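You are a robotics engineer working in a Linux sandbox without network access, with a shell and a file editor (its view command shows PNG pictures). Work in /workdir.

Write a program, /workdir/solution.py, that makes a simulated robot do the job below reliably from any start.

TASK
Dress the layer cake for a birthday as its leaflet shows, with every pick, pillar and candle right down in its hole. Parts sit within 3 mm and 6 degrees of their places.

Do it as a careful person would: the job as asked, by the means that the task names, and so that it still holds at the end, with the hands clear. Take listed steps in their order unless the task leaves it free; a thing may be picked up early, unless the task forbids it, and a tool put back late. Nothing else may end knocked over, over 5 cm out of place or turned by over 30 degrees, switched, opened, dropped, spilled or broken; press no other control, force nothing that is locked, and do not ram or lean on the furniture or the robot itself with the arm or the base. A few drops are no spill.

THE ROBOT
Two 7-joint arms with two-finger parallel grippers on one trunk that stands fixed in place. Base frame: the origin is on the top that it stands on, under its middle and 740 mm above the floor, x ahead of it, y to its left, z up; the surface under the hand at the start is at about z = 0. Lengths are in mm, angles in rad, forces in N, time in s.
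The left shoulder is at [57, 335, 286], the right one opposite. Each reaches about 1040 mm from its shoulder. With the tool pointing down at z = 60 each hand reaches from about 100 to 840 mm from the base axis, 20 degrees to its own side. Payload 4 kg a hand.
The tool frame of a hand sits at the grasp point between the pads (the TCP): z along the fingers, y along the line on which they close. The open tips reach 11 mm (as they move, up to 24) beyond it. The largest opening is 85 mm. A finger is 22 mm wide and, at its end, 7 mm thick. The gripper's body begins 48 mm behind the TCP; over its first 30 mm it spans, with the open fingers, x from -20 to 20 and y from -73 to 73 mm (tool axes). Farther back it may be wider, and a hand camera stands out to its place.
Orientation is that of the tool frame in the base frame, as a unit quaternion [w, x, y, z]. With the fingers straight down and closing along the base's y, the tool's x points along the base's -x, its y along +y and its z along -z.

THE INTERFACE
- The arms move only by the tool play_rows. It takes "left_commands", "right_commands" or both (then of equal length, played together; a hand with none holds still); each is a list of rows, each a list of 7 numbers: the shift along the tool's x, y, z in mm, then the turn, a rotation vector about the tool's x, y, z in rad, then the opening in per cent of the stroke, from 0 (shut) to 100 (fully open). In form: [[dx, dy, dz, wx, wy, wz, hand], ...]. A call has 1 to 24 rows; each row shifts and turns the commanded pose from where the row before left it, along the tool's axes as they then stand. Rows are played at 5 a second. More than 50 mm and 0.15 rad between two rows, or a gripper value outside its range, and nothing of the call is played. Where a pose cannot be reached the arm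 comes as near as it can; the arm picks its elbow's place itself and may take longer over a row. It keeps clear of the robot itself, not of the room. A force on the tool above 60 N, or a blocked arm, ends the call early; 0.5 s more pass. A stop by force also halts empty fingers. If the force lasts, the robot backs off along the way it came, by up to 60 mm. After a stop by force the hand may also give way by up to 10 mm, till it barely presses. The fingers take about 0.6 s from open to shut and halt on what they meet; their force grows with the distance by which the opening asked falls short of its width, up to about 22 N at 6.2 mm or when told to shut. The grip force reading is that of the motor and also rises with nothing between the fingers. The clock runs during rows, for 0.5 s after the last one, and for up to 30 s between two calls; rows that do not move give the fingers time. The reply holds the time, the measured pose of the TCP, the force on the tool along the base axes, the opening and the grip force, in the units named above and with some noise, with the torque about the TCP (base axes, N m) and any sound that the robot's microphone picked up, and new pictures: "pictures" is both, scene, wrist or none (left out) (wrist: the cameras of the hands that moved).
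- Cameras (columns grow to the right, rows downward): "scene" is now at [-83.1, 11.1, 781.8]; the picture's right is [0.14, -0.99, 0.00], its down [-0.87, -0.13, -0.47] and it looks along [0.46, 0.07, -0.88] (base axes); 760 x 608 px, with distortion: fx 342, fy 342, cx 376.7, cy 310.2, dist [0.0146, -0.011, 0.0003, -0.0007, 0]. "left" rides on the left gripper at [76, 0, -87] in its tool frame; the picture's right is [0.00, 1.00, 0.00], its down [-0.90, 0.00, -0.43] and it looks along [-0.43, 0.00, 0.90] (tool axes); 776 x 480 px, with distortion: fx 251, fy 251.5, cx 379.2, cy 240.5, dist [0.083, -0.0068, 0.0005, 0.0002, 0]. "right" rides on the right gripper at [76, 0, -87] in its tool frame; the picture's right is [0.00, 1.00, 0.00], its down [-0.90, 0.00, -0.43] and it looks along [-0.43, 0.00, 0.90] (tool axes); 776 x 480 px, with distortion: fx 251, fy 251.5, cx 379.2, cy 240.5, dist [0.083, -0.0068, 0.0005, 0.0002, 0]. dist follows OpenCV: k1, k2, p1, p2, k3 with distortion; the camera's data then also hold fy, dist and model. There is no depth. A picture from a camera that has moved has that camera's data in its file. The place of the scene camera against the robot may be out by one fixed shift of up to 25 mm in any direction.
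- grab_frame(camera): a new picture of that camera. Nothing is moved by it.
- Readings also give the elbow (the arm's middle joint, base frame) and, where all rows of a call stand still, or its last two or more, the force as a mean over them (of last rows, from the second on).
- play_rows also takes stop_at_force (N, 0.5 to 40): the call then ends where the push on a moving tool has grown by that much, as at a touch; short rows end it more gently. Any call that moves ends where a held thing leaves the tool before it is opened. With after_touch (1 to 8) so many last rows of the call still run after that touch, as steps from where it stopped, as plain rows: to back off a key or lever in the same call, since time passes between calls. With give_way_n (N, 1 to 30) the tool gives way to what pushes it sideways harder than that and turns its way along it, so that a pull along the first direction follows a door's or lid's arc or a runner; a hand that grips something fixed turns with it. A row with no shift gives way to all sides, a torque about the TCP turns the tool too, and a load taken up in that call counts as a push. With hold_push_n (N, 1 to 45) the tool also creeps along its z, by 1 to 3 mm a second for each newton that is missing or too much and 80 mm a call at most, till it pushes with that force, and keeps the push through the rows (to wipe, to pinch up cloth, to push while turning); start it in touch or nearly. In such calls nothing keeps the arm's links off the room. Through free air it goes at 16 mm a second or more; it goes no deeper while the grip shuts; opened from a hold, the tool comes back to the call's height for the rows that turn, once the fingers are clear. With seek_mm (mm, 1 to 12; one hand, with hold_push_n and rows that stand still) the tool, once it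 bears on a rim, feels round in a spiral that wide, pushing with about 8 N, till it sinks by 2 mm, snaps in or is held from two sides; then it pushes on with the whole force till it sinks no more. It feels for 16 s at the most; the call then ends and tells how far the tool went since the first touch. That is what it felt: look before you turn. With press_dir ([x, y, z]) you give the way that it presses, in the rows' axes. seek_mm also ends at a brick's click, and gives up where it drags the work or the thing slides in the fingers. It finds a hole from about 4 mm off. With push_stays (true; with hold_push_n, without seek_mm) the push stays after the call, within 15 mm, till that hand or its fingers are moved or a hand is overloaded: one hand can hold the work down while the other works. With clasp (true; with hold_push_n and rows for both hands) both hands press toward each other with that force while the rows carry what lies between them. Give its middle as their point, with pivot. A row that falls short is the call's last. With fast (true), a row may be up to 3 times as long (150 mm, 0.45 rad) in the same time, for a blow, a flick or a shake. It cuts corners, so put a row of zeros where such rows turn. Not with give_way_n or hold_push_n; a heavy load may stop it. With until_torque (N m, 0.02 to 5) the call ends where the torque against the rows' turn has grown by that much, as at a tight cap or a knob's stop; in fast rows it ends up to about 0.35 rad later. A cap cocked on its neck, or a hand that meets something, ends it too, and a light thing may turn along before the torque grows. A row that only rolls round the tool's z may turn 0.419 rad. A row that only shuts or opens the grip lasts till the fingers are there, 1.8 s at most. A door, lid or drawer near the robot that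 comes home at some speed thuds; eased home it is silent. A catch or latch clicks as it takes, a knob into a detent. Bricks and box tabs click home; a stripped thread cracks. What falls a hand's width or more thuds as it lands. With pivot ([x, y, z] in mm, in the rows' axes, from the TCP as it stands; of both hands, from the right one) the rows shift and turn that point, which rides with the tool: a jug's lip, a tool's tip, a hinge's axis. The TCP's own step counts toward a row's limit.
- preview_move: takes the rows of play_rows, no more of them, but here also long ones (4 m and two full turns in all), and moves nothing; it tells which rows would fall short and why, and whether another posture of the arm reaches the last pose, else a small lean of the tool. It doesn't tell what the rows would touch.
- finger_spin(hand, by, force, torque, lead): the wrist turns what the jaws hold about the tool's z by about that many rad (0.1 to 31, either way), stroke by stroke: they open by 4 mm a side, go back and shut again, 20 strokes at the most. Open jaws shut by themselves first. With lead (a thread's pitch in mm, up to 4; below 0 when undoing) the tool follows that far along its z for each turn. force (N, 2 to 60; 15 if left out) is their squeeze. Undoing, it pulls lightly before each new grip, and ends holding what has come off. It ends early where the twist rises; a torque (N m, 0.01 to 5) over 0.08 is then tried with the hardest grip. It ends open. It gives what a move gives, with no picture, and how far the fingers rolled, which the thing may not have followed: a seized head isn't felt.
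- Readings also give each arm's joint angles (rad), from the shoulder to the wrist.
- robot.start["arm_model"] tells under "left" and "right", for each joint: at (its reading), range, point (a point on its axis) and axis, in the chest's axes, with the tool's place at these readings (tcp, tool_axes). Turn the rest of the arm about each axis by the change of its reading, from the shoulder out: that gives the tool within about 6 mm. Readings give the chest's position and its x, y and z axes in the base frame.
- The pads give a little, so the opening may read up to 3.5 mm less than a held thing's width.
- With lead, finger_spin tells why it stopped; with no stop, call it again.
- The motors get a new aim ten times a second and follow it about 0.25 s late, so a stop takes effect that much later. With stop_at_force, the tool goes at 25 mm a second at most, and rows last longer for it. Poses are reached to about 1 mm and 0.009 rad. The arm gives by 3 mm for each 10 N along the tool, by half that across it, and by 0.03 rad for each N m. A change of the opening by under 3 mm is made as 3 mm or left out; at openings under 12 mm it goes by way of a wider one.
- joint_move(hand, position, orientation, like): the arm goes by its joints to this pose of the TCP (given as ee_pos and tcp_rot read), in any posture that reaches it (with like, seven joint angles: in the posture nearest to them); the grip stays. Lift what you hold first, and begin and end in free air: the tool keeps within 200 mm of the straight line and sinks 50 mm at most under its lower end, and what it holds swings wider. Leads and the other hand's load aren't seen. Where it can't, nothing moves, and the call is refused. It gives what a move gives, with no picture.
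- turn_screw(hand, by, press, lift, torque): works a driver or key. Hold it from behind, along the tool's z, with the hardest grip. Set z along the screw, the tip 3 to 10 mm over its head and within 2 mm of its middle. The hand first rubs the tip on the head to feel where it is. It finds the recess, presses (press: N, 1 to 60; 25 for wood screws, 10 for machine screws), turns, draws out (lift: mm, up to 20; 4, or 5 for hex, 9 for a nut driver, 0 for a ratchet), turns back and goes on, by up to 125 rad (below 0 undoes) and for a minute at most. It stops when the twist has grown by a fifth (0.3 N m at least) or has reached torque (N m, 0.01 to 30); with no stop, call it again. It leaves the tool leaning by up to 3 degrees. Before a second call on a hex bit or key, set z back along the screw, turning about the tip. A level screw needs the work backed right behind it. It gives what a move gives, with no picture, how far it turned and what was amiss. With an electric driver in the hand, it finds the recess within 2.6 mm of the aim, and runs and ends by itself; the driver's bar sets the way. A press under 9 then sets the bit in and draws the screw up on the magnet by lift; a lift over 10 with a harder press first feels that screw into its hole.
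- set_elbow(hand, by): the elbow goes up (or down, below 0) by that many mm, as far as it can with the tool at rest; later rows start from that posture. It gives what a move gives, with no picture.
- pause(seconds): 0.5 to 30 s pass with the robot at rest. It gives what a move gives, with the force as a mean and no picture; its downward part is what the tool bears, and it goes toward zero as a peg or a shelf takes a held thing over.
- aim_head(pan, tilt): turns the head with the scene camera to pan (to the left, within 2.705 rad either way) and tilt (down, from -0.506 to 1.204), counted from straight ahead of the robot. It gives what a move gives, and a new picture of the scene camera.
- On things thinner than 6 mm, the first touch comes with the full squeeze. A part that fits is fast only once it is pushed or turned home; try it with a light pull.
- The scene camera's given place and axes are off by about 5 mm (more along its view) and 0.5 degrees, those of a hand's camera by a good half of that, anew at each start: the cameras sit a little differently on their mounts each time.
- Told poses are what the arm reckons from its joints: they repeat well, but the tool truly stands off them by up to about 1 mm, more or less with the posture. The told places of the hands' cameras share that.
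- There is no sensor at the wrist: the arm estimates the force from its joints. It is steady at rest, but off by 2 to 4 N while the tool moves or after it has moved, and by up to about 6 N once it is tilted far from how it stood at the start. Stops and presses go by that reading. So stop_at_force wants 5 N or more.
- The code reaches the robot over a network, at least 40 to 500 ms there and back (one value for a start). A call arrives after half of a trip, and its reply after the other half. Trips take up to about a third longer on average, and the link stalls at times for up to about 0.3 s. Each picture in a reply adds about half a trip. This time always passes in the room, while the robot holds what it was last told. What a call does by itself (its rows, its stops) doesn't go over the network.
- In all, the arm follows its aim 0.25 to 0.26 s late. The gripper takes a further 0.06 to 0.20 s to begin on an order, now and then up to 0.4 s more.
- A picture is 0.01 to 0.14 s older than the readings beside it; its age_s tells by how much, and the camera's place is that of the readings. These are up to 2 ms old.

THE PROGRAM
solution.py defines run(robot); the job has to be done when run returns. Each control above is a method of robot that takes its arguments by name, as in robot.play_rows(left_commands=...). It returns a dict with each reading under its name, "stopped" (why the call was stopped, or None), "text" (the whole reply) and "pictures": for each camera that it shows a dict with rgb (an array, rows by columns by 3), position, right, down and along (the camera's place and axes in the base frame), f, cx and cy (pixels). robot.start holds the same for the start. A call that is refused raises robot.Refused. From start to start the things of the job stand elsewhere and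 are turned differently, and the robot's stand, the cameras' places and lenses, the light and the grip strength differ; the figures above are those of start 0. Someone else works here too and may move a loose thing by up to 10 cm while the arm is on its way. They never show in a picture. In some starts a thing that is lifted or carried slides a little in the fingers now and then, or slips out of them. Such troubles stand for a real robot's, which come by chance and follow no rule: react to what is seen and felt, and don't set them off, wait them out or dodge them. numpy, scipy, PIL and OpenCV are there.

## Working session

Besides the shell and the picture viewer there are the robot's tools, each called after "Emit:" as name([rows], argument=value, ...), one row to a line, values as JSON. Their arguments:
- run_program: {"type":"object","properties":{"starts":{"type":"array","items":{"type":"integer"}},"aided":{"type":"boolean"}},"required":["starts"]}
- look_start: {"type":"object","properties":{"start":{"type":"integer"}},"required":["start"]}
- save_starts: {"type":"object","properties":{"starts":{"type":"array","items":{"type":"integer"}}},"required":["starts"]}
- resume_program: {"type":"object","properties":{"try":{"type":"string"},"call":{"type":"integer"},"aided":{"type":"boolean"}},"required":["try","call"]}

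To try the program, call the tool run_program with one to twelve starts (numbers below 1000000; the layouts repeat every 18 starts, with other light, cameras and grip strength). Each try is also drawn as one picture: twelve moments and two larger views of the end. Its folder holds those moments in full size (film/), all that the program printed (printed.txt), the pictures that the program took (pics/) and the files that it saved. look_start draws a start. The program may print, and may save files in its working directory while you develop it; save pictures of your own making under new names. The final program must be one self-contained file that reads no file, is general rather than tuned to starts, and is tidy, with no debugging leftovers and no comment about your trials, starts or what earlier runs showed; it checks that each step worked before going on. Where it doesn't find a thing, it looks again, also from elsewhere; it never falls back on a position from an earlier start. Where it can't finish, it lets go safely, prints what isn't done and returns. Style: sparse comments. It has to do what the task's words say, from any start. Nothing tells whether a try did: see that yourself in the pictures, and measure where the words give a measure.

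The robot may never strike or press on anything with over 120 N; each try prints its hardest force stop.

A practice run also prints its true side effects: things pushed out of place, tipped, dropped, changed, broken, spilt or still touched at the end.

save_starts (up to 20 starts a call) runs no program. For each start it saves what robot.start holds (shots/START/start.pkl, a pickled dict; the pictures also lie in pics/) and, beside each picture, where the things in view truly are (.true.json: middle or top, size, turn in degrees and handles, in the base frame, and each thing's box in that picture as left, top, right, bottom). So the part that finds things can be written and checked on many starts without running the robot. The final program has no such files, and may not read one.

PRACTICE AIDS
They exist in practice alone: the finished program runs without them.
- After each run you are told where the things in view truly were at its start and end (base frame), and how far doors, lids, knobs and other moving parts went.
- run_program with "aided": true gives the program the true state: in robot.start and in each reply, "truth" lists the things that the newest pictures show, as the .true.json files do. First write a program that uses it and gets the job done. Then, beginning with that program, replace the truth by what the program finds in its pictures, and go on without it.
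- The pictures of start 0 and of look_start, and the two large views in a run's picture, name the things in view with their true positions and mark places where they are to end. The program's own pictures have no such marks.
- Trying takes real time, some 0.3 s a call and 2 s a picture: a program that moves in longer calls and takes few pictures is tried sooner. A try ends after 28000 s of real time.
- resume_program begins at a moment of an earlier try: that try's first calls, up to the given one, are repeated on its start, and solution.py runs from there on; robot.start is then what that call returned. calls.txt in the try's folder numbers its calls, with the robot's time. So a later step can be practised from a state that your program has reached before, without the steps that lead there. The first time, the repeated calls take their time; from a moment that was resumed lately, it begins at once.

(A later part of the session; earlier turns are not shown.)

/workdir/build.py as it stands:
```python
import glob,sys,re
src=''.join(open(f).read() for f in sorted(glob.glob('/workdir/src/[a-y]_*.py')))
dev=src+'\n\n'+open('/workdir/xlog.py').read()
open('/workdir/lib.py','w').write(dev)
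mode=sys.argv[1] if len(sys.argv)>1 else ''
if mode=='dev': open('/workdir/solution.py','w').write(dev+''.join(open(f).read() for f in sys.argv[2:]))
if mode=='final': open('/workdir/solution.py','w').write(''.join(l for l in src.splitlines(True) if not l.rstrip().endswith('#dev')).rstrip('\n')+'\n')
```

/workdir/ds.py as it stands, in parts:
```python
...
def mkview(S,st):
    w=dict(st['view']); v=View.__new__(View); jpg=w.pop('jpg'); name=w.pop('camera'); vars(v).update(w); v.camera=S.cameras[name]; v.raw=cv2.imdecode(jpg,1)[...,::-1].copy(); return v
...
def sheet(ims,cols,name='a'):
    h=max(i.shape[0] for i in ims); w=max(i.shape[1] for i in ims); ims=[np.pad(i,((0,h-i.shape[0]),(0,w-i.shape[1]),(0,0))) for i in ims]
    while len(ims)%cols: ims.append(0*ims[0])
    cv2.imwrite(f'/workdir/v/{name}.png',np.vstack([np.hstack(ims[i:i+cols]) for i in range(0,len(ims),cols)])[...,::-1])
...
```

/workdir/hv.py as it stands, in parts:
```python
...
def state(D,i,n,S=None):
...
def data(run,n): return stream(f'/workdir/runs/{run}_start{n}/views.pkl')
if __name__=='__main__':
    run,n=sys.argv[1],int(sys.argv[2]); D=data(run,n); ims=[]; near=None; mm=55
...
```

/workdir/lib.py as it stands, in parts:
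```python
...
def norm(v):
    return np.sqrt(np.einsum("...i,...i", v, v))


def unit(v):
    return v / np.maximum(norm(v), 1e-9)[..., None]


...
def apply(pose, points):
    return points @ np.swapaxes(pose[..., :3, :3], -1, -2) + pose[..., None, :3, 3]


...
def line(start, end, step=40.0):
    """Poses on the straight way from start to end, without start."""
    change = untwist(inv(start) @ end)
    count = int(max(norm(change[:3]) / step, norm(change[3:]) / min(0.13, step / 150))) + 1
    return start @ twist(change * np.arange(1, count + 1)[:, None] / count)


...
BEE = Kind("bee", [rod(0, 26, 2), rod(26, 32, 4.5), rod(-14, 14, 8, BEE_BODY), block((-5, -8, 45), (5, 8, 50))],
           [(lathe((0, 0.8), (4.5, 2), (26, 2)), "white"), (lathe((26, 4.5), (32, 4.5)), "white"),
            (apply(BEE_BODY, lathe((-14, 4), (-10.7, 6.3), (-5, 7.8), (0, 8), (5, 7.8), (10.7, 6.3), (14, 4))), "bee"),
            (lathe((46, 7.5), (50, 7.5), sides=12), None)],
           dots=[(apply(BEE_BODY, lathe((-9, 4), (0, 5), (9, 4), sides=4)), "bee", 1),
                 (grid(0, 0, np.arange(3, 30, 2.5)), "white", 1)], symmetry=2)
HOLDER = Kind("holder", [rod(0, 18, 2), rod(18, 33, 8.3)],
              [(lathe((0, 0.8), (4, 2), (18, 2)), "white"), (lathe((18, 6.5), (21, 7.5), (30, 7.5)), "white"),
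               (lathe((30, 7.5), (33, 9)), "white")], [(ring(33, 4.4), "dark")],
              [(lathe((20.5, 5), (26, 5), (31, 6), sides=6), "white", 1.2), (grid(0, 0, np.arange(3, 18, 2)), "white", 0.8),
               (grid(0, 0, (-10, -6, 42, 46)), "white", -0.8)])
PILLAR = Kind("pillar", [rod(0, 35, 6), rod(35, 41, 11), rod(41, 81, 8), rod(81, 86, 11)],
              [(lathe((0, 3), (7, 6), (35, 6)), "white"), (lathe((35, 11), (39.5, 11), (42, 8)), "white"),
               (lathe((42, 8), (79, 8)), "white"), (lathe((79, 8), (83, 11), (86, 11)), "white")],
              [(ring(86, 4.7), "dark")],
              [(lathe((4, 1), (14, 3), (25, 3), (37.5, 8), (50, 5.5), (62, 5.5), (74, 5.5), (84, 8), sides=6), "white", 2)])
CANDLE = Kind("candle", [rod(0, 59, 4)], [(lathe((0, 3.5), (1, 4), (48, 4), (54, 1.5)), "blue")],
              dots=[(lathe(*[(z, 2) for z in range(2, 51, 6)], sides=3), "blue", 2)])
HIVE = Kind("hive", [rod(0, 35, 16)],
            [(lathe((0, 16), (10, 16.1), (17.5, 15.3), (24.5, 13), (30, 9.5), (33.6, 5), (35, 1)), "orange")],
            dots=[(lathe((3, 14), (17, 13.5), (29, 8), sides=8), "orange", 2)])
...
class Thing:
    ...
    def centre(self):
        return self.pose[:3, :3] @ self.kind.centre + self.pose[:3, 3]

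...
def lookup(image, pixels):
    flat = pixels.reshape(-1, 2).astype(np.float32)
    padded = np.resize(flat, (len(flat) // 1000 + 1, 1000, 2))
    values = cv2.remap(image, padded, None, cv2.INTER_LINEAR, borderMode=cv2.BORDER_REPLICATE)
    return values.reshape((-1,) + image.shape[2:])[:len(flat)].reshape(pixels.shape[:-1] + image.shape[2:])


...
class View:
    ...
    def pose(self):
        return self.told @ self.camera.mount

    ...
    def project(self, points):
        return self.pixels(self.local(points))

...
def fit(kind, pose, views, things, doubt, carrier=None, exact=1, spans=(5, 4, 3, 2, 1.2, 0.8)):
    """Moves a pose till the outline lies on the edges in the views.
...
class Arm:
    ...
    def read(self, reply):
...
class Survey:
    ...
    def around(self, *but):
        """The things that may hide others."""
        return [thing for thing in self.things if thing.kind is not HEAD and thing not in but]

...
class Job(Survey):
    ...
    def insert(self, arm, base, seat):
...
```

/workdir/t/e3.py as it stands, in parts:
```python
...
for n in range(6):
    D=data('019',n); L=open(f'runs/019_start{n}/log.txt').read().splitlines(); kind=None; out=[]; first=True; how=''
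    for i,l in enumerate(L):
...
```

```bash
cd /workdir && grep -h "free \[" runs/019_start1/log.txt | head -40 | cut -c1-170; grep -h " felt " runs/019_start[01]/log.txt | tail -40 | cut -c1-170; for n in 0 1 2 3 4 5; do grep SURVEYED runs/019_start$n/log.txt; tail -1 runs/019_start$n/log.txt; done; ls runs/019_start1
```

```text
 279 124  46    free [-0.5  0.3  0.4 -0.8 -1.  -1.4 -1.2  0.8  0.1  1.   0.3] [ 1.  -1.4  0.3] [-0.1  0.1 -0.2]
 326 156  54    free [ 0.3  0.3  0.7 -0.3  0.4 -0.4 -0.3 -1.7 -1.6 -0.2  0. ] [ 1.  -0.6  0. ] [-0.4 -0.6  0.2]
 337 164  54    free [0.8 0.8 0.1 0.1 0.7 1.1 0.9] [ 0.8 -2.6  0.9] [-0.9 -1.2  0.3]
 371 189  60    free [-1.2  0.2  0.1  0.1  0.5  0.6  0.1 -0.6 -0.7 -1.9  0.2] [ 1.8 -0.1  0.2] [-0.5 -1.5  0.5]
 382 197  60    free [-1.1  0.9  2.3  2.4  1.7  1.5  0.7] [-0.3  1.4  0.7] [ 0.7 -0.3 -0.7]
 710 333 102    free [ 0.1  0.3 -0.4 -0.9 -1.  -0.7 -1.2 -0.5 -0.4 -1.4 -0.4] [ 0.4  1.  -0.4] [-0.2  0.2  0.3]
 721 341 102    free [-0.6 -0.7 -1.  -1.5 -0.2  0.1  1.8] [-2.6  1.4  1.8] [-0.4  0.  -0.2]
 750 361 110    free [-0.6 -0.5 -0.5  0.1  0.  -0.9 -0.8 -0.8 -0.3 -0.3  0.5] [ 1.2 -0.3  0.5] [0.1 0.6 0.4]
 761 369 110    free [-0.2 -0.7 -0.6 -1.5 -0.8 -0.9  1.2] [1.5 0.  1.2] [ 0.6  1.  -0.2]
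 912 441 130    free [-1.6 -1.9 -2.  -0.2  0.1 -1.2 -1.1 -0.8 -0.2 -1.2 -1.1] [ 0.9 -0.5 -1.1] [ 0.4 -0.4 -0.9]
1088 526 153    free [-1.6 -2.3 -2.1 -2.1 -2.  -2.2 -1.5  0.1  0.1 -1.1 -0.2] [ 0.1 -1.2 -0.2] [-0.2 -0.8 -0.3]
1099 534 153    free [-1.2 -0.9 -1.  -1.  -0.9  0.9 -0.5] [-0.6 -3.2 -0.5] [-0.6 -0.5 -0. ]
1287 627 180    free [-2.4 -2.4 -0.9 -1.6 -1.3 -1.4 -2.3 -1.4 -1.3 -1.6 -3.1] [-0.6  0.  -3.1] [-1.3 -0.9 -0. ]
1317 650 182    free [-2.1 -3.1 -1.2 -1.2 -2.  -1.3 -1.8 -1.8 -1.9 -0.9 -0.6] [ 0.  -0.3 -0.6] [ 0.4 -1.1 -0.7]
1356 677 190    free [-0.7 -0.6 -0.1 -0.5 -1.5 -1.4 -2.3 -1.5 -1.4 -1.8 -2. ] [-1.9 -0.2 -2. ] [-0.4 -0.5 -0.9]
1513 753 211    free [-0.7 -0.7 -0.3 -0.4 -0.6  0.1  0.   0.   0.8  0.2 -1.1] [-0.3 -3.3 -1.1] [ 1.4 -1.3  0.3]
1524 761 211    free [3.8 3.8 3.6 4.9 3.9 3.4 4.2] [ 0.5 -1.5  4.2] [ 1.4 -0.1 -1.8]
1824 900 261    free [-1.7 -1.9 -1.  -1.9 -1.3 -1.  -0.7 -1.7 -1.9 -2.1 -2.2] [ 0.3 -1.2 -2.2] [ 0.1 -0.4  0.6]
1859 927 265    free [-1.1 -0.9 -0.9 -1.9 -1.2 -0.8 -0.7 -1.4 -0.1  0.7  0.7] [ 1.4 -2.1  0.7] [ 0.2 -0.1  0.3]
1902 957 271    free [ 0.4  0.5  0.5 -1.4 -0.4 -1.  -0.9 -1.2 -1.4 -1.3 -1.1] [ 0.9  0.5 -1.1] [ 0.6 -0.2  1.3]
2001 1014 285    free [-3.  -3.  -2.7 -2.8 -3.3 -1.4 -1.4 -2.4 -2.4 -1.7 -1.8] [ 1.2 -1.4 -1.8] [ 0.   1.  -0.9]
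2083 1063 296    free [0.  0.  0.1 0.  0.4 0.5 0.7 1.2 0.4 0.7 0.6] [-1.3  0.7  0.6] [-0.1 -1.5 -0.4]
2161 1107 308    free [-1.  -0.7 -1.1 -1.  -1.2 -2.9 -1.3 -1.2 -1.5 -0.9 -1. ] [-0.1 -3.2 -1. ] [-1.3 -0.  -0.3]
2283 1172 325    free [-3.2 -3.3 -3.3 -3.4 -3.1 -1.8 -1.8 -1.9 -1.1 -3.5 -3.4] [ 1.   0.  -3.4] [-0.5  0.8 -0.1]
2413 1268 339    free [-0.8 -0.7 -0.8 -0.7 -0.7  2.1  2.3 -0.9  1.2 -1.5 -1.4] [ 0.3 -0.3 -1.4] [ 1.2  0.4 -0.1]
2531 1330 354    free [-2.6 -2.5 -2.7 -2.4 -1.6 -1.7 -0.6  0.4] [-1.1 -0.8  0.4] [ 0.7 -0.3 -0.6]
2536 1335 354    free [0.9 0.8 0.8 1.  1.5] [-0.7 -0.7  1.5] [ 0.5 -0.2 -1. ]
2563 1350 360    free [-1.4 -1.9 -2.6 -2.5 -3.6 -1.6 -2.1 -1.5] [-0.2 -0.6 -1.5] [ 0.6  0.3 -0.8]
2594 1369 366    free [-1.1 -1.1 -1.8 -0.6  0.7  1.3  1.1  1.4] [-0.5 -1.6  1.4] [ 0.4 -0.2 -0.5]
2599 1374 366    free [1.1 1.1 1.5 1.  2. ] [ 0.6 -1.6  2. ] [ 0.8  0.1 -0.3]
2719 1432 387    free [-0.9 -0.1 -1.4 -1.1 -2.9 -0.8 -1.2 -0.7] [-1.   0.  -0.7] [ 0.6 -0.5  1.2]
2725 1437 387    free [0.7 1.  1.5 1.3 1.4] [-0.1 -2.4  1.4] [ 0.9 -0.2  0.7]
2751 1457 391    free [-1.2 -1.3 -1.2 -0.4 -0.2 -0.4 -1.2 -1.3] [-0.2 -1.5 -1.3] [ 0.5 -0.5  0.8]
2757 1462 391    free [-1.4 -1.8 -0.1  0.7  0.7] [ 1.5 -0.7  0.7] [ 0.6 -0.4  0.9]
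2858 1515 411    free [-0.9 -1.  -0.9 -1.3 -1.1 -0.2  0.5  0.4] [ 0.1 -2.5  0.4] [-0.3  1.3 -0.5]
2863 1520 411    free [0.9 1.8 2.5 2.7 2.8] [-1.2 -2.   2.8] [-0.5  1.6 -0.9]
2922 1561 419    free [-1.7 -2.2 -2.2 -3.2 -1.3 -0.5  0.   0.9] [-0.1 -0.6  0.9] [-0.2  2.1 -0.5]
2927 1566 419    free [2.1 1.8 1.3 2.  1.9] [ 0.  -1.7  1.9] [-0.5  1.5 -1. ]
2961 1588 425    free [-2.7 -2.8 -2.1 -1.5 -1.5 -0.2 -1.4 -0.2] [ 0.9 -1.  -0.2] [-0.2  1.1  0.3]
2966 1593 425    free [1.  1.9 1.8 1.5 1.3] [ 0.  -1.2  1.3] [-0.6  0.8 -0.8]
3690 2086 773    felt 24.599999999999994 [ 0.  -1.9 -1.8 -0.8 -0.9 -0.6 -0.1] [-0.5 -1.2  2.5] [ 0.3  0.2 -1.7] None
3711 2105 779    felt 23.799999999999994 [-0.6 -0.3  0.   0.2  0.2  0.7 -1.3  1.1] [-2.4 -0.6  4.2] [ 0.4  0.7 -1. ] None
3727 2120 781    felt 23.799999999999994 [ 0.3 -0.3 -0.3 -1.3 -1.4 -1.4 -1.5  0.6] [-1.3  0.2  3.9] [0.6 0.8 0.2] None
4189 2355 874    felt -4.440892098500626e-16 [0.7 1.2 1.6] [-0.3 -1.   4.4] [ 0.1  0.6 -0.4] None
4283 2441 892    felt -0.8000000000000003 [ 0.3 -0.3 -0.2 -0.4] [ 0.1 -0.6  5.1] [-0.4  1.2 -0.6] None
4312 2466 898    felt -0.8000000000000003 [0.1 0.  0.5 0.6] [-0.2 -0.5  3.6] [0.2 1.9 0.3] None
4346 2499 904    felt -2.400000000000001 [0.7 1.2 1.  0.5 0.5 2.2] [-0.2  3.3  4.3] [ 0.4  1.8 -0.1] None
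5175 2924 1099    felt -0.8000000000000003 [1.2 1.1 1.1 1.1] [-0.9 -0.2  5.3] [-0.8  0.1 -1.5] None
5256 2977 1113    felt -0.8000000000000003 [-0.8 -0.9 -1.1  1.2] [-0.2 -1.   2.8] [ 1.9  0.3 -0.8] None
5334 3031 1125    felt -0.8000000000000003 [-0.2 -0.3 -1.7 -1.9] [-0.9 -2.5  2.1] [ 0.6  0.5 -1.1] None
5393 3071 1138    felt 7.299999999999994 [-0.1 -0.2  0.1  0.1  0.6  0.6  2.   1.8] [ 0.5 -1.7  3.7] [-1.5 -1.2 -0.4] None
5421 3101 1140    felt -2.400000000000001 [-0.5 -0.4 -0.4  0.5  1.9  2.3] [-0.9 -1.5  3.9] [-0.8 -1.  -0.6] None
5487 3146 1153    felt 8.899999999999995 [-1.3 -1.4 -1.  -1.   0.7  0.7] [-0.7 -1.3  2.7] [ 0.6  0.1 -1.8] None
5504 3163 1155    felt 9.699999999999996 [-0.5 -0.2  0.1  0.2  0.8] [-1.6 -1.2  3.7] [ 1.3  0.3 -1.1] None
5523 3182 1157    felt 8.099999999999994 [0.2 0.2 0.  0.1 0.1 1.5 1.7] [-1.5 -1.   3.4] [ 1.2 -0.1 -2. ] None
5541 3200 1159    felt 8.899999999999995 [-0.6 -0.9 -0.9 -0.3 -0.3  1.4] [-0.6 -1.3  3.2] [ 0.7  0.3 -1.4] None
5611 3263 1171    felt -1.6 [0.9 0.4 0.5 1.8 3. ] [-1.3 -0.3  4.5] [ 1.3 -1.2 -1.7] None
 288 130  46    felt -0.8000000000000003 [0.6 0.8 1.3 0.9] [-0.8 -0.2  5.8] [-0.3 -0.7 -1.1] None
 923 448 130    felt -1.6 [-0.8 -0.9 -0.8 -0.6  1.6] [ 0.5  0.1 11.2] [ 0.2 -0.5 -0.8] None
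1327 656 182    felt -0.8000000000000003 [-0.3 -1.6 -0.5  1.1] [-2.  -1.9  8.7] [ 0.1 -0.8 -1.1] None
1364 682 190    felt -4.440892098500626e-16 [-2.1 -1.5 -0.3] [ 0.4 -0.7  4.8] [-0.6 -0.1 -1. ] None
1831 904 261    felt 0.7999999999999998 [-1.4 -0.8] [-0.5  0.2  6. ] [ 0.3 -0.2 -0.2] None
1867 932 265    felt -4.440892098500626e-16 [-0.9  4.8  0.1] [2.2 0.4 5.6] [ 0.9  0.  -1.1] None
1913 965 271    felt -2.400000000000001 [0.1 0.5 1.7 2.3 2.3 2.8] [-0.2 -1.5  7.3] [ 1.6 -0.2  0.2] None
2010 1019 285    felt -4.440892098500626e-16 [-2.1 -1.7 -1.3] [-0.2 -0.4  2.4] [ 0.   0.7 -0.9] None
2093 1068 296    felt -4.440892098500626e-16 [2.  2.  1.4] [-0.4 -0.9  7.1] [-0.5 -2.3 -0.7] None
2174 1115 308    felt -2.400000000000001 [ 0.2  0.2 -0.5  1.7  3.2  2.6] [-1.5 -0.8  6.3] [-1.   0.5 -1.4] None
2260 1155 323    felt 8.899999999999995 [-2.8 -2.7 -2.9 -2.7 -2.8  0.1] [-0.5 -0.9  0.4] [-0.3  0.3 -1.4] None
2289 1178 325    felt -0.8000000000000003 [-3.1 -2.1 -2.2 -0.1] [ 0.1 -3.6  1.2] [-0.1  0.6 -0.7] None
2311 1193 329    felt 8.899999999999995 [-2.7 -2.8 -2.8 -2.7 -2.9 -2.2] [ 1.2 -1.1  1.4] [ 0.2  0.6 -1.5] None
2339 1212 333    felt 9.699999999999996 [-3.2 -2.8 -2.7 -2.2 -2.2] [0.  0.6 1.7] [ 0.1  0.1 -1.1] None
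2362 1230 335    felt 8.899999999999995 [-2.4 -3.  -2.7 -2.5 -1.5 -1.3] [0.3 0.2 1.5] [ 0.1  0.4 -1.7] None
2386 1247 337    felt 8.899999999999995 [-1.7 -2.2 -3.  -2.9 -0.7 -0.6] [-1.  -1.6  1.7] [ 0.1 -0.2 -1.2] None
2421 1275 339    felt -1.6 [-0.7 -0.3 -0.4  1.   1.5] [ 0.5 -0.7  4.3] [ 1.3 -0.1 -1.7] None
2566 1353 360    felt 0.7999999999999998 [-1.3 -1.4] [ 0.8 -1.5  2.6] [ 0.   0.1 -0.5] None
2895 1542 417    felt 3.1000000000000005 [-2.5 -2.1 -2.9 -2.1 -2.2 -0.7 -0.2] [0.5 0.3 1.4] [-0.3  1.3 -0.3] None
3128 1691 450    felt -0.8000000000000003 [-1.6 -1.3 -1.4  0. ] [-0.7 -2.   2. ] [0.6 0.  0. ] None
3212 1739 461    felt -0.8000000000000003 [-2.3 -1.1 -0.1  0.3] [ 3.  -1.1  3.2] [ 0.6  0.8 -0.6] None
3944 2095 553    felt -4.440892098500626e-16 [-1.9 -1.7  0.4] [ 1.  -1.4  1.5] [-0.7  2.1 -1.7] None
4311 2324 605    felt -0.8000000000000003 [-2.  -2.  -1.7 -0.2] [-0.6 -3.1  1.6] [ 1.3 -0.7 -0.1] None
 136  59  31 SURVEYED missing [] cpu 24
6613 3723 1378   lost hexagon cake [ 270.7 -140.1   19.5]
 118  46  25 SURVEYED missing [] cpu 18
4593 2507 647   off [ 0.2  0.6 -1.8] [ 0.2  0.5 -0.5]
  94  39  21 SURVEYED missing [] cpu 18
4871 2957 779   off [0.1 0.2 2.2] [-0.2  0.5 -0.1]
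  98  41  23 SURVEYED missing [] cpu 20
3133 1707 443 GAVE UP the hexagon cake has to be gripped anew
 247  84  43 SURVEYED missing ['rack', 'candle'] cpu 49
3572 2003 522 GAVE UP the hexagon cake has to be gripped anew
 128  56  27 SURVEYED missing [] cpu 22
2725 1574 503 GAVE UP the hexagon cake has to be gripped anew
calls.txt
film
film.png
log.txt
pics
printed.txt
solution.py
views.pkl
```

```bash
cd /workdir && grep -n "candle" runs/019_start1/log.txt | grep -E "tip|grip|closed|seated|plan" | head -40 | cut -c1-190
```

```text
1182:3919 2074 551   grip candle match 0.76 (0.76) n 96 d [ 1.4  0.5 -0.1] [1.1 2.5 0.2]
1185:3921 2076 553   grip candle match 0.77 (0.77) n 96 d [0.4 0.1 0.5] [ 0.5 -0.4 -0. ]
1192:3945 2096 555   grip candle match 0.73 (0.73) n 49 d [ 0.3  0.1 -1. ] [-0.7 -0.   0.2]
1196:3949 2099 557   grip candle match 0.78 (0.78) n 97 d [-0.1 -0.   1.2] [ 0.3  0.2 -0.1]
1203:3976 2122 559   grip candle match 0.69 (0.69) n 44 d [ 1.2 -0.  -1.3] [-0.2  2.7  0.1]
1222:4031 2150 569   grip candle match 0.75 (0.75) n 79 d [-0.1  0.2  0.5] [0.4 2.5 0.4]
1225:4034 2152 571   grip candle match 0.75 (0.75) n 83 d [0.4 0.1 0.4] [-0.  -0.1  0.5]
1232:4060 2174 573   grip candle match 0.65 (0.65) n 35 d [ 0.2  0.2 -0.5] [0.3 1.3 0. ]
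1250:4107 2196 581   grip candle match 0.74 (0.74) n 96 d [0.5 0.  1.1] [-0.9  1.8 -0.4]
1257:4140 2224 583   grip candle match 0.74 (0.74) n 42 d [-0.1 -0.1 -1.4] [ 1.4  1.3 -0.5]
1276:4200 2253 593   grip candle match 0.74 (0.74) n 113 d [-0.7 -0.1  1.4] [-1.1 -0.9 -0. ]
1283:4225 2275 595   grip candle match 0.77 (0.77) n 59 d [ 0.8  0.2 -1.4] [1.3 1.9 0.1]
1302:4284 2302 605   grip candle match 0.76 (0.76) n 102 d [ 0.  -0.2  1.6] [-0.7 -0.3  0. ]
1309:4312 2325 607   grip candle match 0.73 (0.73) n 54 d [ 1.1  0.2 -2.8] [-0.2 -0.8  0.3]
1313:4317 2328 609   grip candle match 0.73 (0.73) n 95 d [-0.7 -0.   0.6] [ 0.6 -0.1 -0.3]
1320:4343 2351 611   grip candle match 0.74 (0.74) n 55 d [ 0.8 -0.1 -1.8] [ 0.8 -1.2  0.2]
1339:4415 2386 621   grip candle match 0.81 (0.81) n 110 d [-1.6  0.2  1.9] [-0.6 -3.2  0.8]
1342:4418 2388 623   grip candle match 0.86 (0.86) n 111 d [-1.6 -0.1  0.6] [ 0.4 -1.7  0.2]
1349:4450 2416 625   grip candle match 0.74 (0.74) n 65 d [ 1.2 -0.1 -3.1] [-0.4 -3.2  0.2]
1367:4498 2439 633   grip candle match 0.75 (0.75) n 96 d [ 2.   0.5 -0.1] [-0.1  4.1 -0.4]
1370:4502 2441 635   grip candle match 0.78 (0.78) n 95 d [-0.1  0.3  0.4] [ 0.2  0.1 -0.7]
1381:4557 2480 641   grip candle match 0.69 (0.62) n 97 d [ 1.8  0.1 -2.8] [0.1 3.9 0.2]
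1384:4561 2482 643   grip candle match 0.72 (0.72) n 94 d [ 0.   0.  -0.7] [-0.2 -1.   0.1]
1391:4587 2504 645   grip candle match 0.59 (0.59) n 43 d [ 0.7 -0.4 -0.5] [ 0.5  0.1 -0.2]
```

```bash
cd /workdir && python build.py && python hv.py 019 1 w38 held 579-582 591-594 2>&1 | tail -3; grep -n "tip\|grip \|seated" runs/019_start1/log.txt | tail -42 | cut -c1-150
```

```text
1156:3860 2047 543   seated 0.76 n 99 at [354.   96.3 167.6] yaw -42 tilt 2 TRUE [1.  0.7 1.4] yaw 115.0 tilt 0
1182:3919 2074 551   grip candle match 0.76 (0.76) n 96 d [ 1.4  0.5 -0.1] [1.1 2.5 0.2]
1185:3921 2076 553   grip candle match 0.77 (0.77) n 96 d [0.4 0.1 0.5] [ 0.5 -0.4 -0. ]
1187:3926 2079 553   tip at [307.   48.3 219.2] yaw -55 tilt 0 TRUE [ 1.  -1.3 -1.2] yaw -142.0 tilt 1
1192:3945 2096 555   grip candle match 0.73 (0.73) n 49 d [ 0.3  0.1 -1. ] [-0.7 -0.   0.2]
1196:3949 2099 557   grip candle match 0.78 (0.78) n 97 d [-0.1 -0.   1.2] [ 0.3  0.2 -0.1]
1198:3954 2102 557   tip at [306.9  48.6 219.1] yaw -55 tilt 0 TRUE [ 1.1 -0.6 -1.1] yaw -142.0 tilt 1
1203:3976 2122 559   grip candle match 0.69 (0.69) n 44 d [ 1.2 -0.  -1.3] [-0.2  2.7  0.1]
1207:3981 2125 561   seated 0.80 n 88 at [306.8  46.8 204.2] yaw -55 tilt 0 TRUE [ 0.2 -0.8 -1.2] yaw -142.0 tilt 0
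1222:4031 2150 569   grip candle match 0.75 (0.75) n 79 d [-0.1  0.2  0.5] [0.4 2.5 0.4]
1225:4034 2152 571   grip candle match 0.75 (0.75) n 83 d [0.4 0.1 0.4] [-0.  -0.1  0.5]
1227:4037 2154 571   tip at [306.7  47.2 218.3] yaw -68 tilt 1 TRUE [ 0.3 -0.2 -0.3] yaw -154.0 tilt 0
1232:4060 2174 573   grip candle match 0.65 (0.65) n 35 d [ 0.2  0.2 -0.5] [0.3 1.3 0. ]
1236:4065 2177 575   seated 0.82 n 81 at [307.   46.8 204.1] yaw -68 tilt 1 TRUE [ 0.  -0.8 -1.1] yaw -154.0 tilt 0
1250:4107 2196 581   grip candle match 0.74 (0.74) n 96 d [0.5 0.  1.1] [-0.9  1.8 -0.4]
1252:4117 2204 581   tip at [374.6  32.5 219.1] yaw 80 tilt 0 TRUE [ 0.4 -0.5 -0.1] yaw -11.0 tilt 1
1257:4140 2224 583   grip candle match 0.74 (0.74) n 42 d [-0.1 -0.1 -1.4] [ 1.4  1.3 -0.5]
1261:4145 2227 585   seated 0.75 n 98 at [374.5  33.1 204.4] yaw 80 tilt 0 TRUE [ 0.5 -1.1 -1.4] yaw -11.0 tilt 0
1276:4200 2253 593   grip candle match 0.74 (0.74) n 113 d [-0.7 -0.1  1.4] [-1.1 -0.9 -0. ]
1278:4203 2255 593   tip at [374.3  32.9 218.4] yaw 89 tilt 0 TRUE [ 0.7 -0.9 -0.4] yaw -6.0 tilt 1
1283:4225 2275 595   grip candle match 0.77 (0.77) n 59 d [ 0.8  0.2 -1.4] [1.3 1.9 0.1]
1287:4230 2278 597   seated 0.76 n 96 at [375.1  32.8 204.1] yaw 89 tilt 1 TRUE [ 0.9 -0.8 -1.1] yaw -6.0 tilt 0
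1302:4284 2302 605   grip candle match 0.76 (0.76) n 102 d [ 0.  -0.2  1.6] [-0.7 -0.3  0. ]
1304:4291 2307 605   tip at [375.6  33.3 218.9] yaw 85 tilt 1 TRUE [ 0.4 -1.3 -0.9] yaw -4.0 tilt 0
1309:4312 2325 607   grip candle match 0.73 (0.73) n 54 d [ 1.1  0.2 -2.8] [-0.2 -0.8  0.3]
1313:4317 2328 609   grip candle match 0.73 (0.73) n 95 d [-0.7 -0.   0.6] [ 0.6 -0.1 -0.3]
1315:4321 2331 609   tip at [375.   33.  218.3] yaw 85 tilt 1 TRUE [ 1.  -0.  -3.3] yaw -4.0 tilt 1
1320:4343 2351 611   grip candle match 0.74 (0.74) n 55 d [ 0.8 -0.1 -1.8] [ 0.8 -1.2  0.2]
1324:4349 2354 613   seated 0.75 n 97 at [375.4  31.6 204.3] yaw 85 tilt 2 TRUE [ 0.6 -0.6 -1.3] yaw -4.0 tilt 0
1339:4415 2386 621   grip candle match 0.81 (0.81) n 110 d [-1.6  0.2  1.9] [-0.6 -3.2  0.8]
1342:4418 2388 623   grip candle match 0.86 (0.86) n 111 d [-1.6 -0.1  0.6] [ 0.4 -1.7  0.2]
1344:4428 2396 623   tip at [375.   31.7 218.3] yaw 84 tilt 0 TRUE [ 2.  -1.7  0.7] yaw -3.0 tilt 2
1349:4450 2416 625   grip candle match 0.74 (0.74) n 65 d [ 1.2 -0.1 -3.1] [-0.4 -3.2  0.2]
1353:4455 2419 627   seated 0.75 n 95 at [374.6  32.5 203.7] yaw 85 tilt 4 TRUE [ 1.4 -0.5 -0.7] yaw -4.0 tilt 0
1367:4498 2439 633   grip candle match 0.75 (0.75) n 96 d [ 2.   0.5 -0.1] [-0.1  4.1 -0.4]
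1370:4502 2441 635   grip candle match 0.78 (0.78) n 95 d [-0.1  0.3  0.4] [ 0.2  0.1 -0.7]
1372:4512 2449 635   tip at [354.7  98.2 218.3] yaw 4 tilt 1 TRUE [ 1.3 -1.2 -0.3] yaw -86.0 tilt 1
1381:4557 2480 641   grip candle match 0.69 (0.62) n 97 d [ 1.8  0.1 -2.8] [0.1 3.9 0.2]
1384:4561 2482 643   grip candle match 0.72 (0.72) n 94 d [ 0.   0.  -0.7] [-0.2 -1.   0.1]
1386:4564 2484 643   tip at [352.6  98.8 218.5] yaw -25 tilt 1 TRUE [ 1.4  0.2 -2.5] yaw -115.0 tilt 0
1391:4587 2504 645   grip candle match 0.59 (0.59) n 43 d [ 0.7 -0.4 -0.5] [ 0.5  0.1 -0.2]
1395:4593 2507 647   seated 0.78 n 84 at [352.5  98.  199.6] yaw -25 tilt 0 TRUE [ 1.5  1.  -2.6] yaw -115.0 tilt 0
```

```bash
cd /workdir && python hv.py 019 1 w38 held 579-580 591-592 603-604 375,33,203 583-584 595-596
```

```text
(no output)
```

View /workdir/v/a.png

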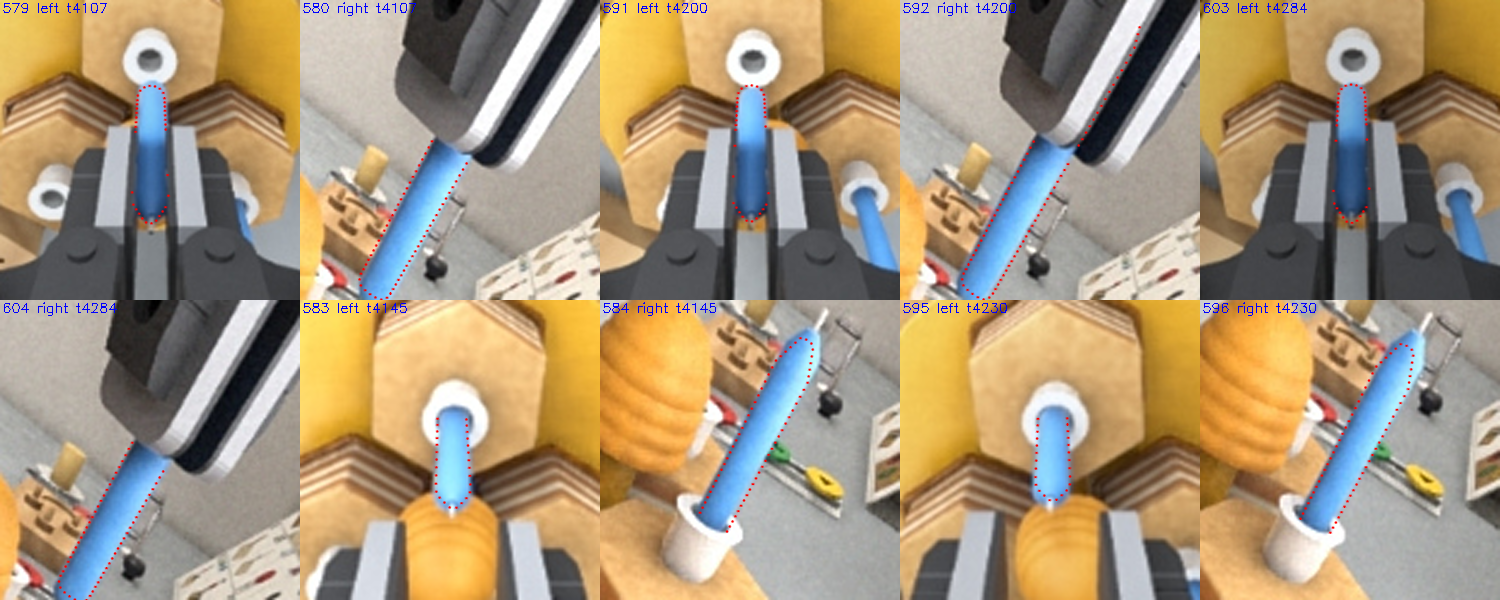

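```bash
cd /workdir && cat > t/pr.py <<'E'
"""rectified mean pictures of seated / held parts: python t/pr.py KIND"""
import sys; sys.path.insert(0,'/workdir')
from hv import *
FOOT=dict(BEE=52,PILLAR=43.8,HOLDER=151.8,CANDLE=172.8,HIVE=179.2)
def cases(name,mode,runs=(0,1,2)):
    kind=getattr(lib,name)
    for n in runs:
        D=data('019',n); L=open(f'runs/019_start{n}/log.txt').read().splitlines()
        for l in L:
            w=l.split()
            if len(w)<5: continue
            if mode=='seat' and w[3]=='seated' or mode=='held' and w[3]=='tip':
                i=int(w[2])
                if i>=len(D): continue
                S=state(D,i-1,n); views=[mkview(S,D[i-2]),mkview(S,D[i-1])]
                c=np.array([float(x) for x in l[l.index('at [')+4:l.index(']')].split()])
                th=min(S.things[4:],key=lambda t:norm(t.centre-c))
                if th.kind is not kind: continue
                yield S,th,views,l
def rect(v,pose,zs,xs,side=None):
    a=pose[:3,2]; side=unit(np.cross(a,v.eye-pose[:3,3])) if side is None else side
    P=pose[:3,3]+zs[:,None,None]*a+xs[None,:,None]*side
    return lookup(v.raw.astype(np.float32)*v.camera.gain,v.project(P))
if __name__=='__main__':
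    name=sys.argv[1]; kind=getattr(lib,name); ims=[]
    top=kind.centre[2]*2
    for mode in('seat','held'):
        acc=[]
        for S,th,views,l in cases(name,mode):
            p=th.pose.copy()
            if mode=='seat': p[2,3]=FOOT[name]
            p,m,c=fit(kind,p,views[1:],S.around(th),np.array([3,3,.01 if mode=='seat' else 3,.05,.05,.01]))
            e=np.degrees(np.arcsin(unit(views[1].eye-apply(p,kind.centre[None])[0])@p[:3,2]))
            if m>.6: acc.append((abs(e),rect(views[1],p,np.arange(top+6,-6,-.125),np.arange(-20,20,.125))))
        acc.sort(key=lambda a:a[0]); print(mode,len(acc),[round(a[0]) for a in acc])
        for im in [a[1] for a in acc[:2]]:
            im=im.clip(0,255).astype(np.uint8).copy()
            for z in range(0,int(top)+6,5):
                y=int((top+6-z)*8); cv2.line(im,(0,y),(60,y),(255,0,0),1); cv2.putText(im,str(z),(62,y+4),0,.4,(255,0,0),1)
            ims.append(im)
    sheet(ims,4)
E
python t/pr.py CANDLE
```

```text
seat 10 [18, 18, 19, 21, 30, 31, 32, 32, 33, 45]
held 20 [6, 6, 6, 6, 6, 18, 18, 18, 18, 19, 19, 19, 20, 20, 20, 21, 22, 22, 23, 36]
```

View /workdir/v/a.png

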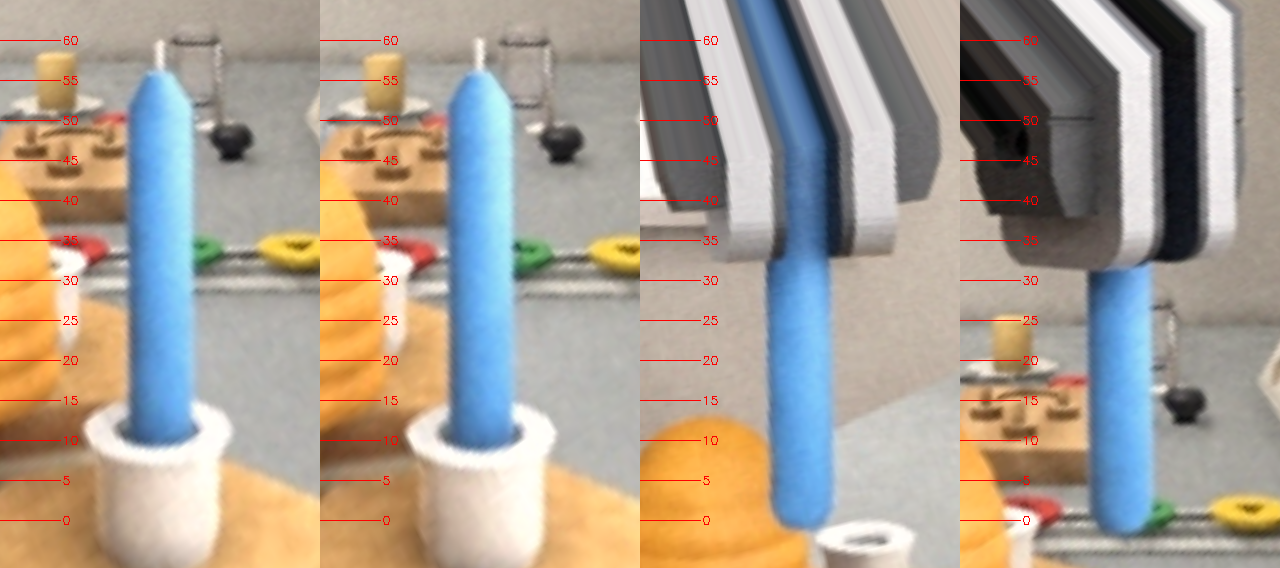

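```bash
cd /workdir && for k in HOLDER BEE HIVE; do python t/pr.py $k; cp v/a.png v/pr_$k.png; done; python -c "
import cv2,numpy as np
a=[cv2.imread(f'/workdir/v/pr_{k}.png') for k in('HOLDER','BEE','HIVE')]
cv2.imwrite('/workdir/v/a.png',np.vstack(a))"
```

```text
seat 6 [23, 26, 27, 30, 50, 52]
held 4 [9, 13, 14, 14]
seat 10 [25, 25, 25, 26, 37, 37, 37, 37, 37, 48]
held 40 [12, 12, 13, 13, 14, 14, 20, 20, 20, 20, 21, 21, 22, 22, 22, 22, 22, 22, 22, 22, 23, 23, 23, 23, 23, 23, 23, 23, 23, 24, 24, 24, 24, 24, 24, 25, 38, 38, 38, 39]
seat 3 [24, 38, 48]
held 6 [11, 12, 14, 14, 27, 41]
```

View /workdir/v/a.png

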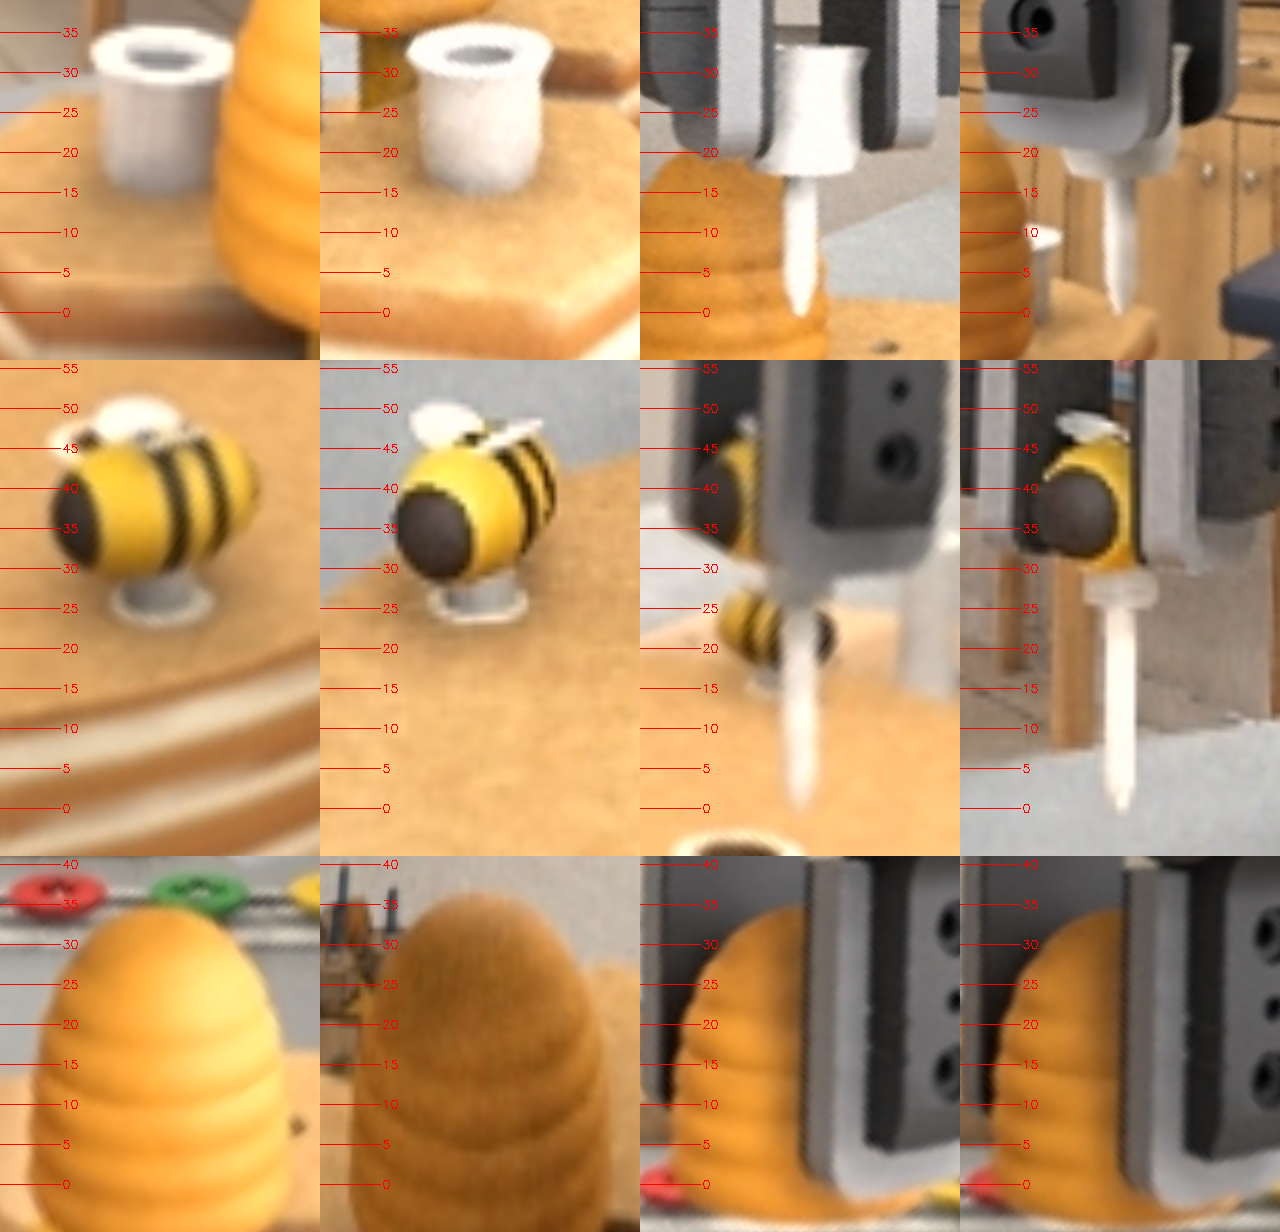

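```bash
cd /workdir && cat runs/019_start*/log.txt | grep -E "STOP|REFUSED|!!" | cut -c14- | sed -E 's/[0-9.]+/#/g; s/^ *#* *//' | cut -c1-130 | sort | uniq -c | sort -rn | head -50; grep -n -B3 -A3 "left the tool" runs/019_start3/log.txt | cut -c1-200 | head -40
```

```text
     50 !!  the bee can't be gripped where it is
     29 STOP play_rows stopped in row # (left hand): the held thing left the tool; the commanded pose is now the measured one
     26 !!  the bee lies otherwise than it seemed
     22 !!  the bee can't be got at
     15 !!  the hexagon cake has to be gripped anew
     14 !!  the hexagon cake can't be made out in the hand
     12 !!  the fingers missed the holder
     11 !!  the fingers missed the bee
     11 !!  the bee can't be brought to its place
     10 STOP play_rows stopped in row # (right hand): the force on the tool changed by as much as was asked; the commanded pose now lies o
     10 STOP play_rows stopped in row # (left hand): the force on the tool changed by as much as was asked; the commanded pose now lies on
      9 STOP play_rows stopped in row # (right hand): the held thing left the tool; the commanded pose is now the measured one
      9 !!  the hexagon cake has slid in the fingers
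      8 !!  the left arm did not get there: stopped in row # (left hand): the held thing left the tool; the commanded pose is now the meas
      7 !!  the right arm did not get there: stopped in row # (right hand): the held thing left the tool; the commanded pose is now the me
      7 !!  the bee is not where it was
      7 !!  the bee has to be gripped anew
      6 !!  the hexagon cake can't be brought to its place
      6 !!  the candle does not sit in its place
      6 !!  the bee has slid in the fingers
      5 !!  the right arm did not get there: None
      5 !!  no bee is to be seen
      4 !!  the holder is not where it was
      4 !!  the hexagon cake does not sit in its place
      3 !!  the plate does not sit in its place
      3 !!  the bee does not sit in its place
      2 !!  the left arm did not get there: stopped in row # (left hand): the force on the tool changed by as much as was asked; the comma
      2 !!  the holder has to be gripped anew
      2 !!  the holder can't be brought to its place
      2 !!  the hexagon cake has left the fingers
      2 !!  the bee does not go into its place
      2 !!  the bee can't be made out in the hand
      1 STOP play_rows stopped in row # (right hand): the arm was blocked; the commanded pose is now the measured one
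      1 STOP play_rows stopped in row # (right hand): the arm was blocked (forearm on something outside); the commanded pose is now the me
      1 STOP joint_move stopped (left hand): the arm was blocked; the commanded pose is now the measured one
      1 !!  the right arm did not get there: stopped in row # (right hand): the force on the tool changed by as much as was asked; the com
      1 !!  the right arm did not get there: stopped in row # (right hand): the arm was blocked; the commanded pose is now the measured on
      1 !!  the right arm did not get there: stopped in row # (left hand): the held thing left the tool; the commanded pose is now the mea
      1 !!  the plate does not go into its place
      1 !!  the pillar is not where it was
      1 !!  the left arm was stopped: stopped (left hand): the arm was blocked; the commanded pose is now the measured one
      1 !!  the holder lies otherwise than it seemed
      1 !!  the holder has slid in the fingers
      1 !!  the holder can't be gripped where it is
      1 !!  the hive does not sit in its place
      1 !!  the hexagon cake is not where it was
      1 !!  the cake is not where it was
789-2582 1405 347    settle 1 [-0.1  0.2 -0.4]
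790-2582 1405 347   tip at [325.8 -59.3 160.3] yaw 159 tilt 0 TRUE [ 3.2  0.3 -2.3] yaw 64.0 tilt 4
791-2590 1413 347    free [-0.6 -0.5 -0.8 -0.5 -0.7 -0.1  1.6  2.2] [1.3 1.6 2.2] [ 1.1 -1.8 -2.4]
792:2592 1414 347 STOP play_rows stopped in row 1 (left hand): the held thing left the tool; the commanded pose is now the measured one
793:2592 1414 347    felt 2.4 [] [0.8 0.6 0.9] [-0.  0.  0.] stopped in row 1 (left hand): the held thing left the tool; the commanded pose is now the measured one
794-2596 1417 349   refit plate match 0.71 n 129 vote 0.57 shown 0.29 d [ 0.2 -0.   0. ] [0.  0.  0.1]
795-2596 1417 349   side off [-0.3 -0.9  0.6]
796-2596 1417 349   grip hexagon cake match 0.53 (0.33) n 669 d [ 1.   0.5 -1.8] [-0.6  5.1 -1. ]
--
830-2653 1444 361   refit hexagon cake match 0.72 n 110 vote 0.86 shown 1.00 d [-0. -0. -0.] [ 0.   0.  -0.2]
831-2657 1446 362   refit hexagon cake match 0.66 n 120 vote 0.70 shown 1.00 d [-0.1 -0.1 -0. ] [ 0.   0.  -0.1]
832-2660 1448 362    settle 1 [-0.4  0.1 -0.5]
833:2666 1452 362 STOP play_rows stopped in row 2 (left hand): the held thing left the tool; the commanded pose is now the measured one
834-2666 1452 362   closed 45.2 [ 0.3  0.  -0.3] [-0.1 -0.1 -1.6] at [541.6 220.1  17.9] yaw 5 tilt 0 TRUE [-0.6 -0.1  0.1] yaw 35.0 tilt 0
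835-2671 1455 363   grip hexagon cake match 0.66 (0.66) n 147 d [-2.1  0.9  4. ] [ 1.  -0.6 -2. ]
836-2676 1457 364   grip hexagon cake match 0.63 (0.63) n 147 d [-2.8  0.5  6.1] [ 0.3 -1.6 -1.5]
--
916-2895 1598 404   refit plate match 0.61 n 125 vote 0.42 shown 0.33 d [-0.2  0.1 -0. ] [-0.  0. -0.]
917-2895 1598 404   side off [ 0.4  1.8 -0.4]
918-2895 1598 404   grip hexagon cake match 0.47 (0.47) n 438 d [0.2 0.5 2.6] [-0.6 -0.7  0.7]
919:2899 1600 404 STOP play_rows stopped in row 1 (right hand): the held thing left the tool; the commanded pose is now the measured one
920:2899 1600 404 !!  the right arm did not get there: stopped in row 1 (right hand): the held thing left the tool; the commanded pose is now the measured one
921-2902 1602 405   grip hexagon cake match 0.28 (0.28) n 186 d [-1.3 -0.1  0.7] [-1.1 -1.9 -1.8]
922-2902 1602 405   lost hexagon cake [326.8 -58.5 239.7]
923-2909 1605 406   cake 0.44 0.44 [-0.2 -0.3 -0. ] -0.8 
--
932-2933 1615 410    settle 0 [0.2 0.4 0. ]
933-2939 1619 410   closed 43.7 [ 0.1 -0.3 -1.4] [0.7 0.9 1. ] at [ 267.3 -188.8   18. ] yaw 23 tilt 0 TRUE [ 0.7 -1.2  0. ] yaw -128.0 tilt 180
934-2944 1622 411   grip hexagon cake match 0.52 (0.52) n 242 d [-1.5  0.   1.4] [ 1.  -0.1  0.7]
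935:2947 1623 411 STOP play_rows stopped in row 4 (left hand): the held thing left the tool; the commanded pose is now the measured one
936:2947 1623 411 !!  the left arm did not get there: stopped in row 4 (left hand): the held thing left the tool; the commanded pose is now the measured one
937-2948 1624 412   grip hexagon cake match 0.53 (0.29) n 188 d [-2.6  0.7 14. ] [-3.1  1.   0.5]
938-2952 1626 413   cake 0.46 0.46 [-0.1 -0.3 -0. ] -0.9 
939-2958 1628 414   grip hexagon cake match 0.59 (0.31) n 141 d [-2.2  1.3 13. ] [-1.1  0.2 -0.3]
```

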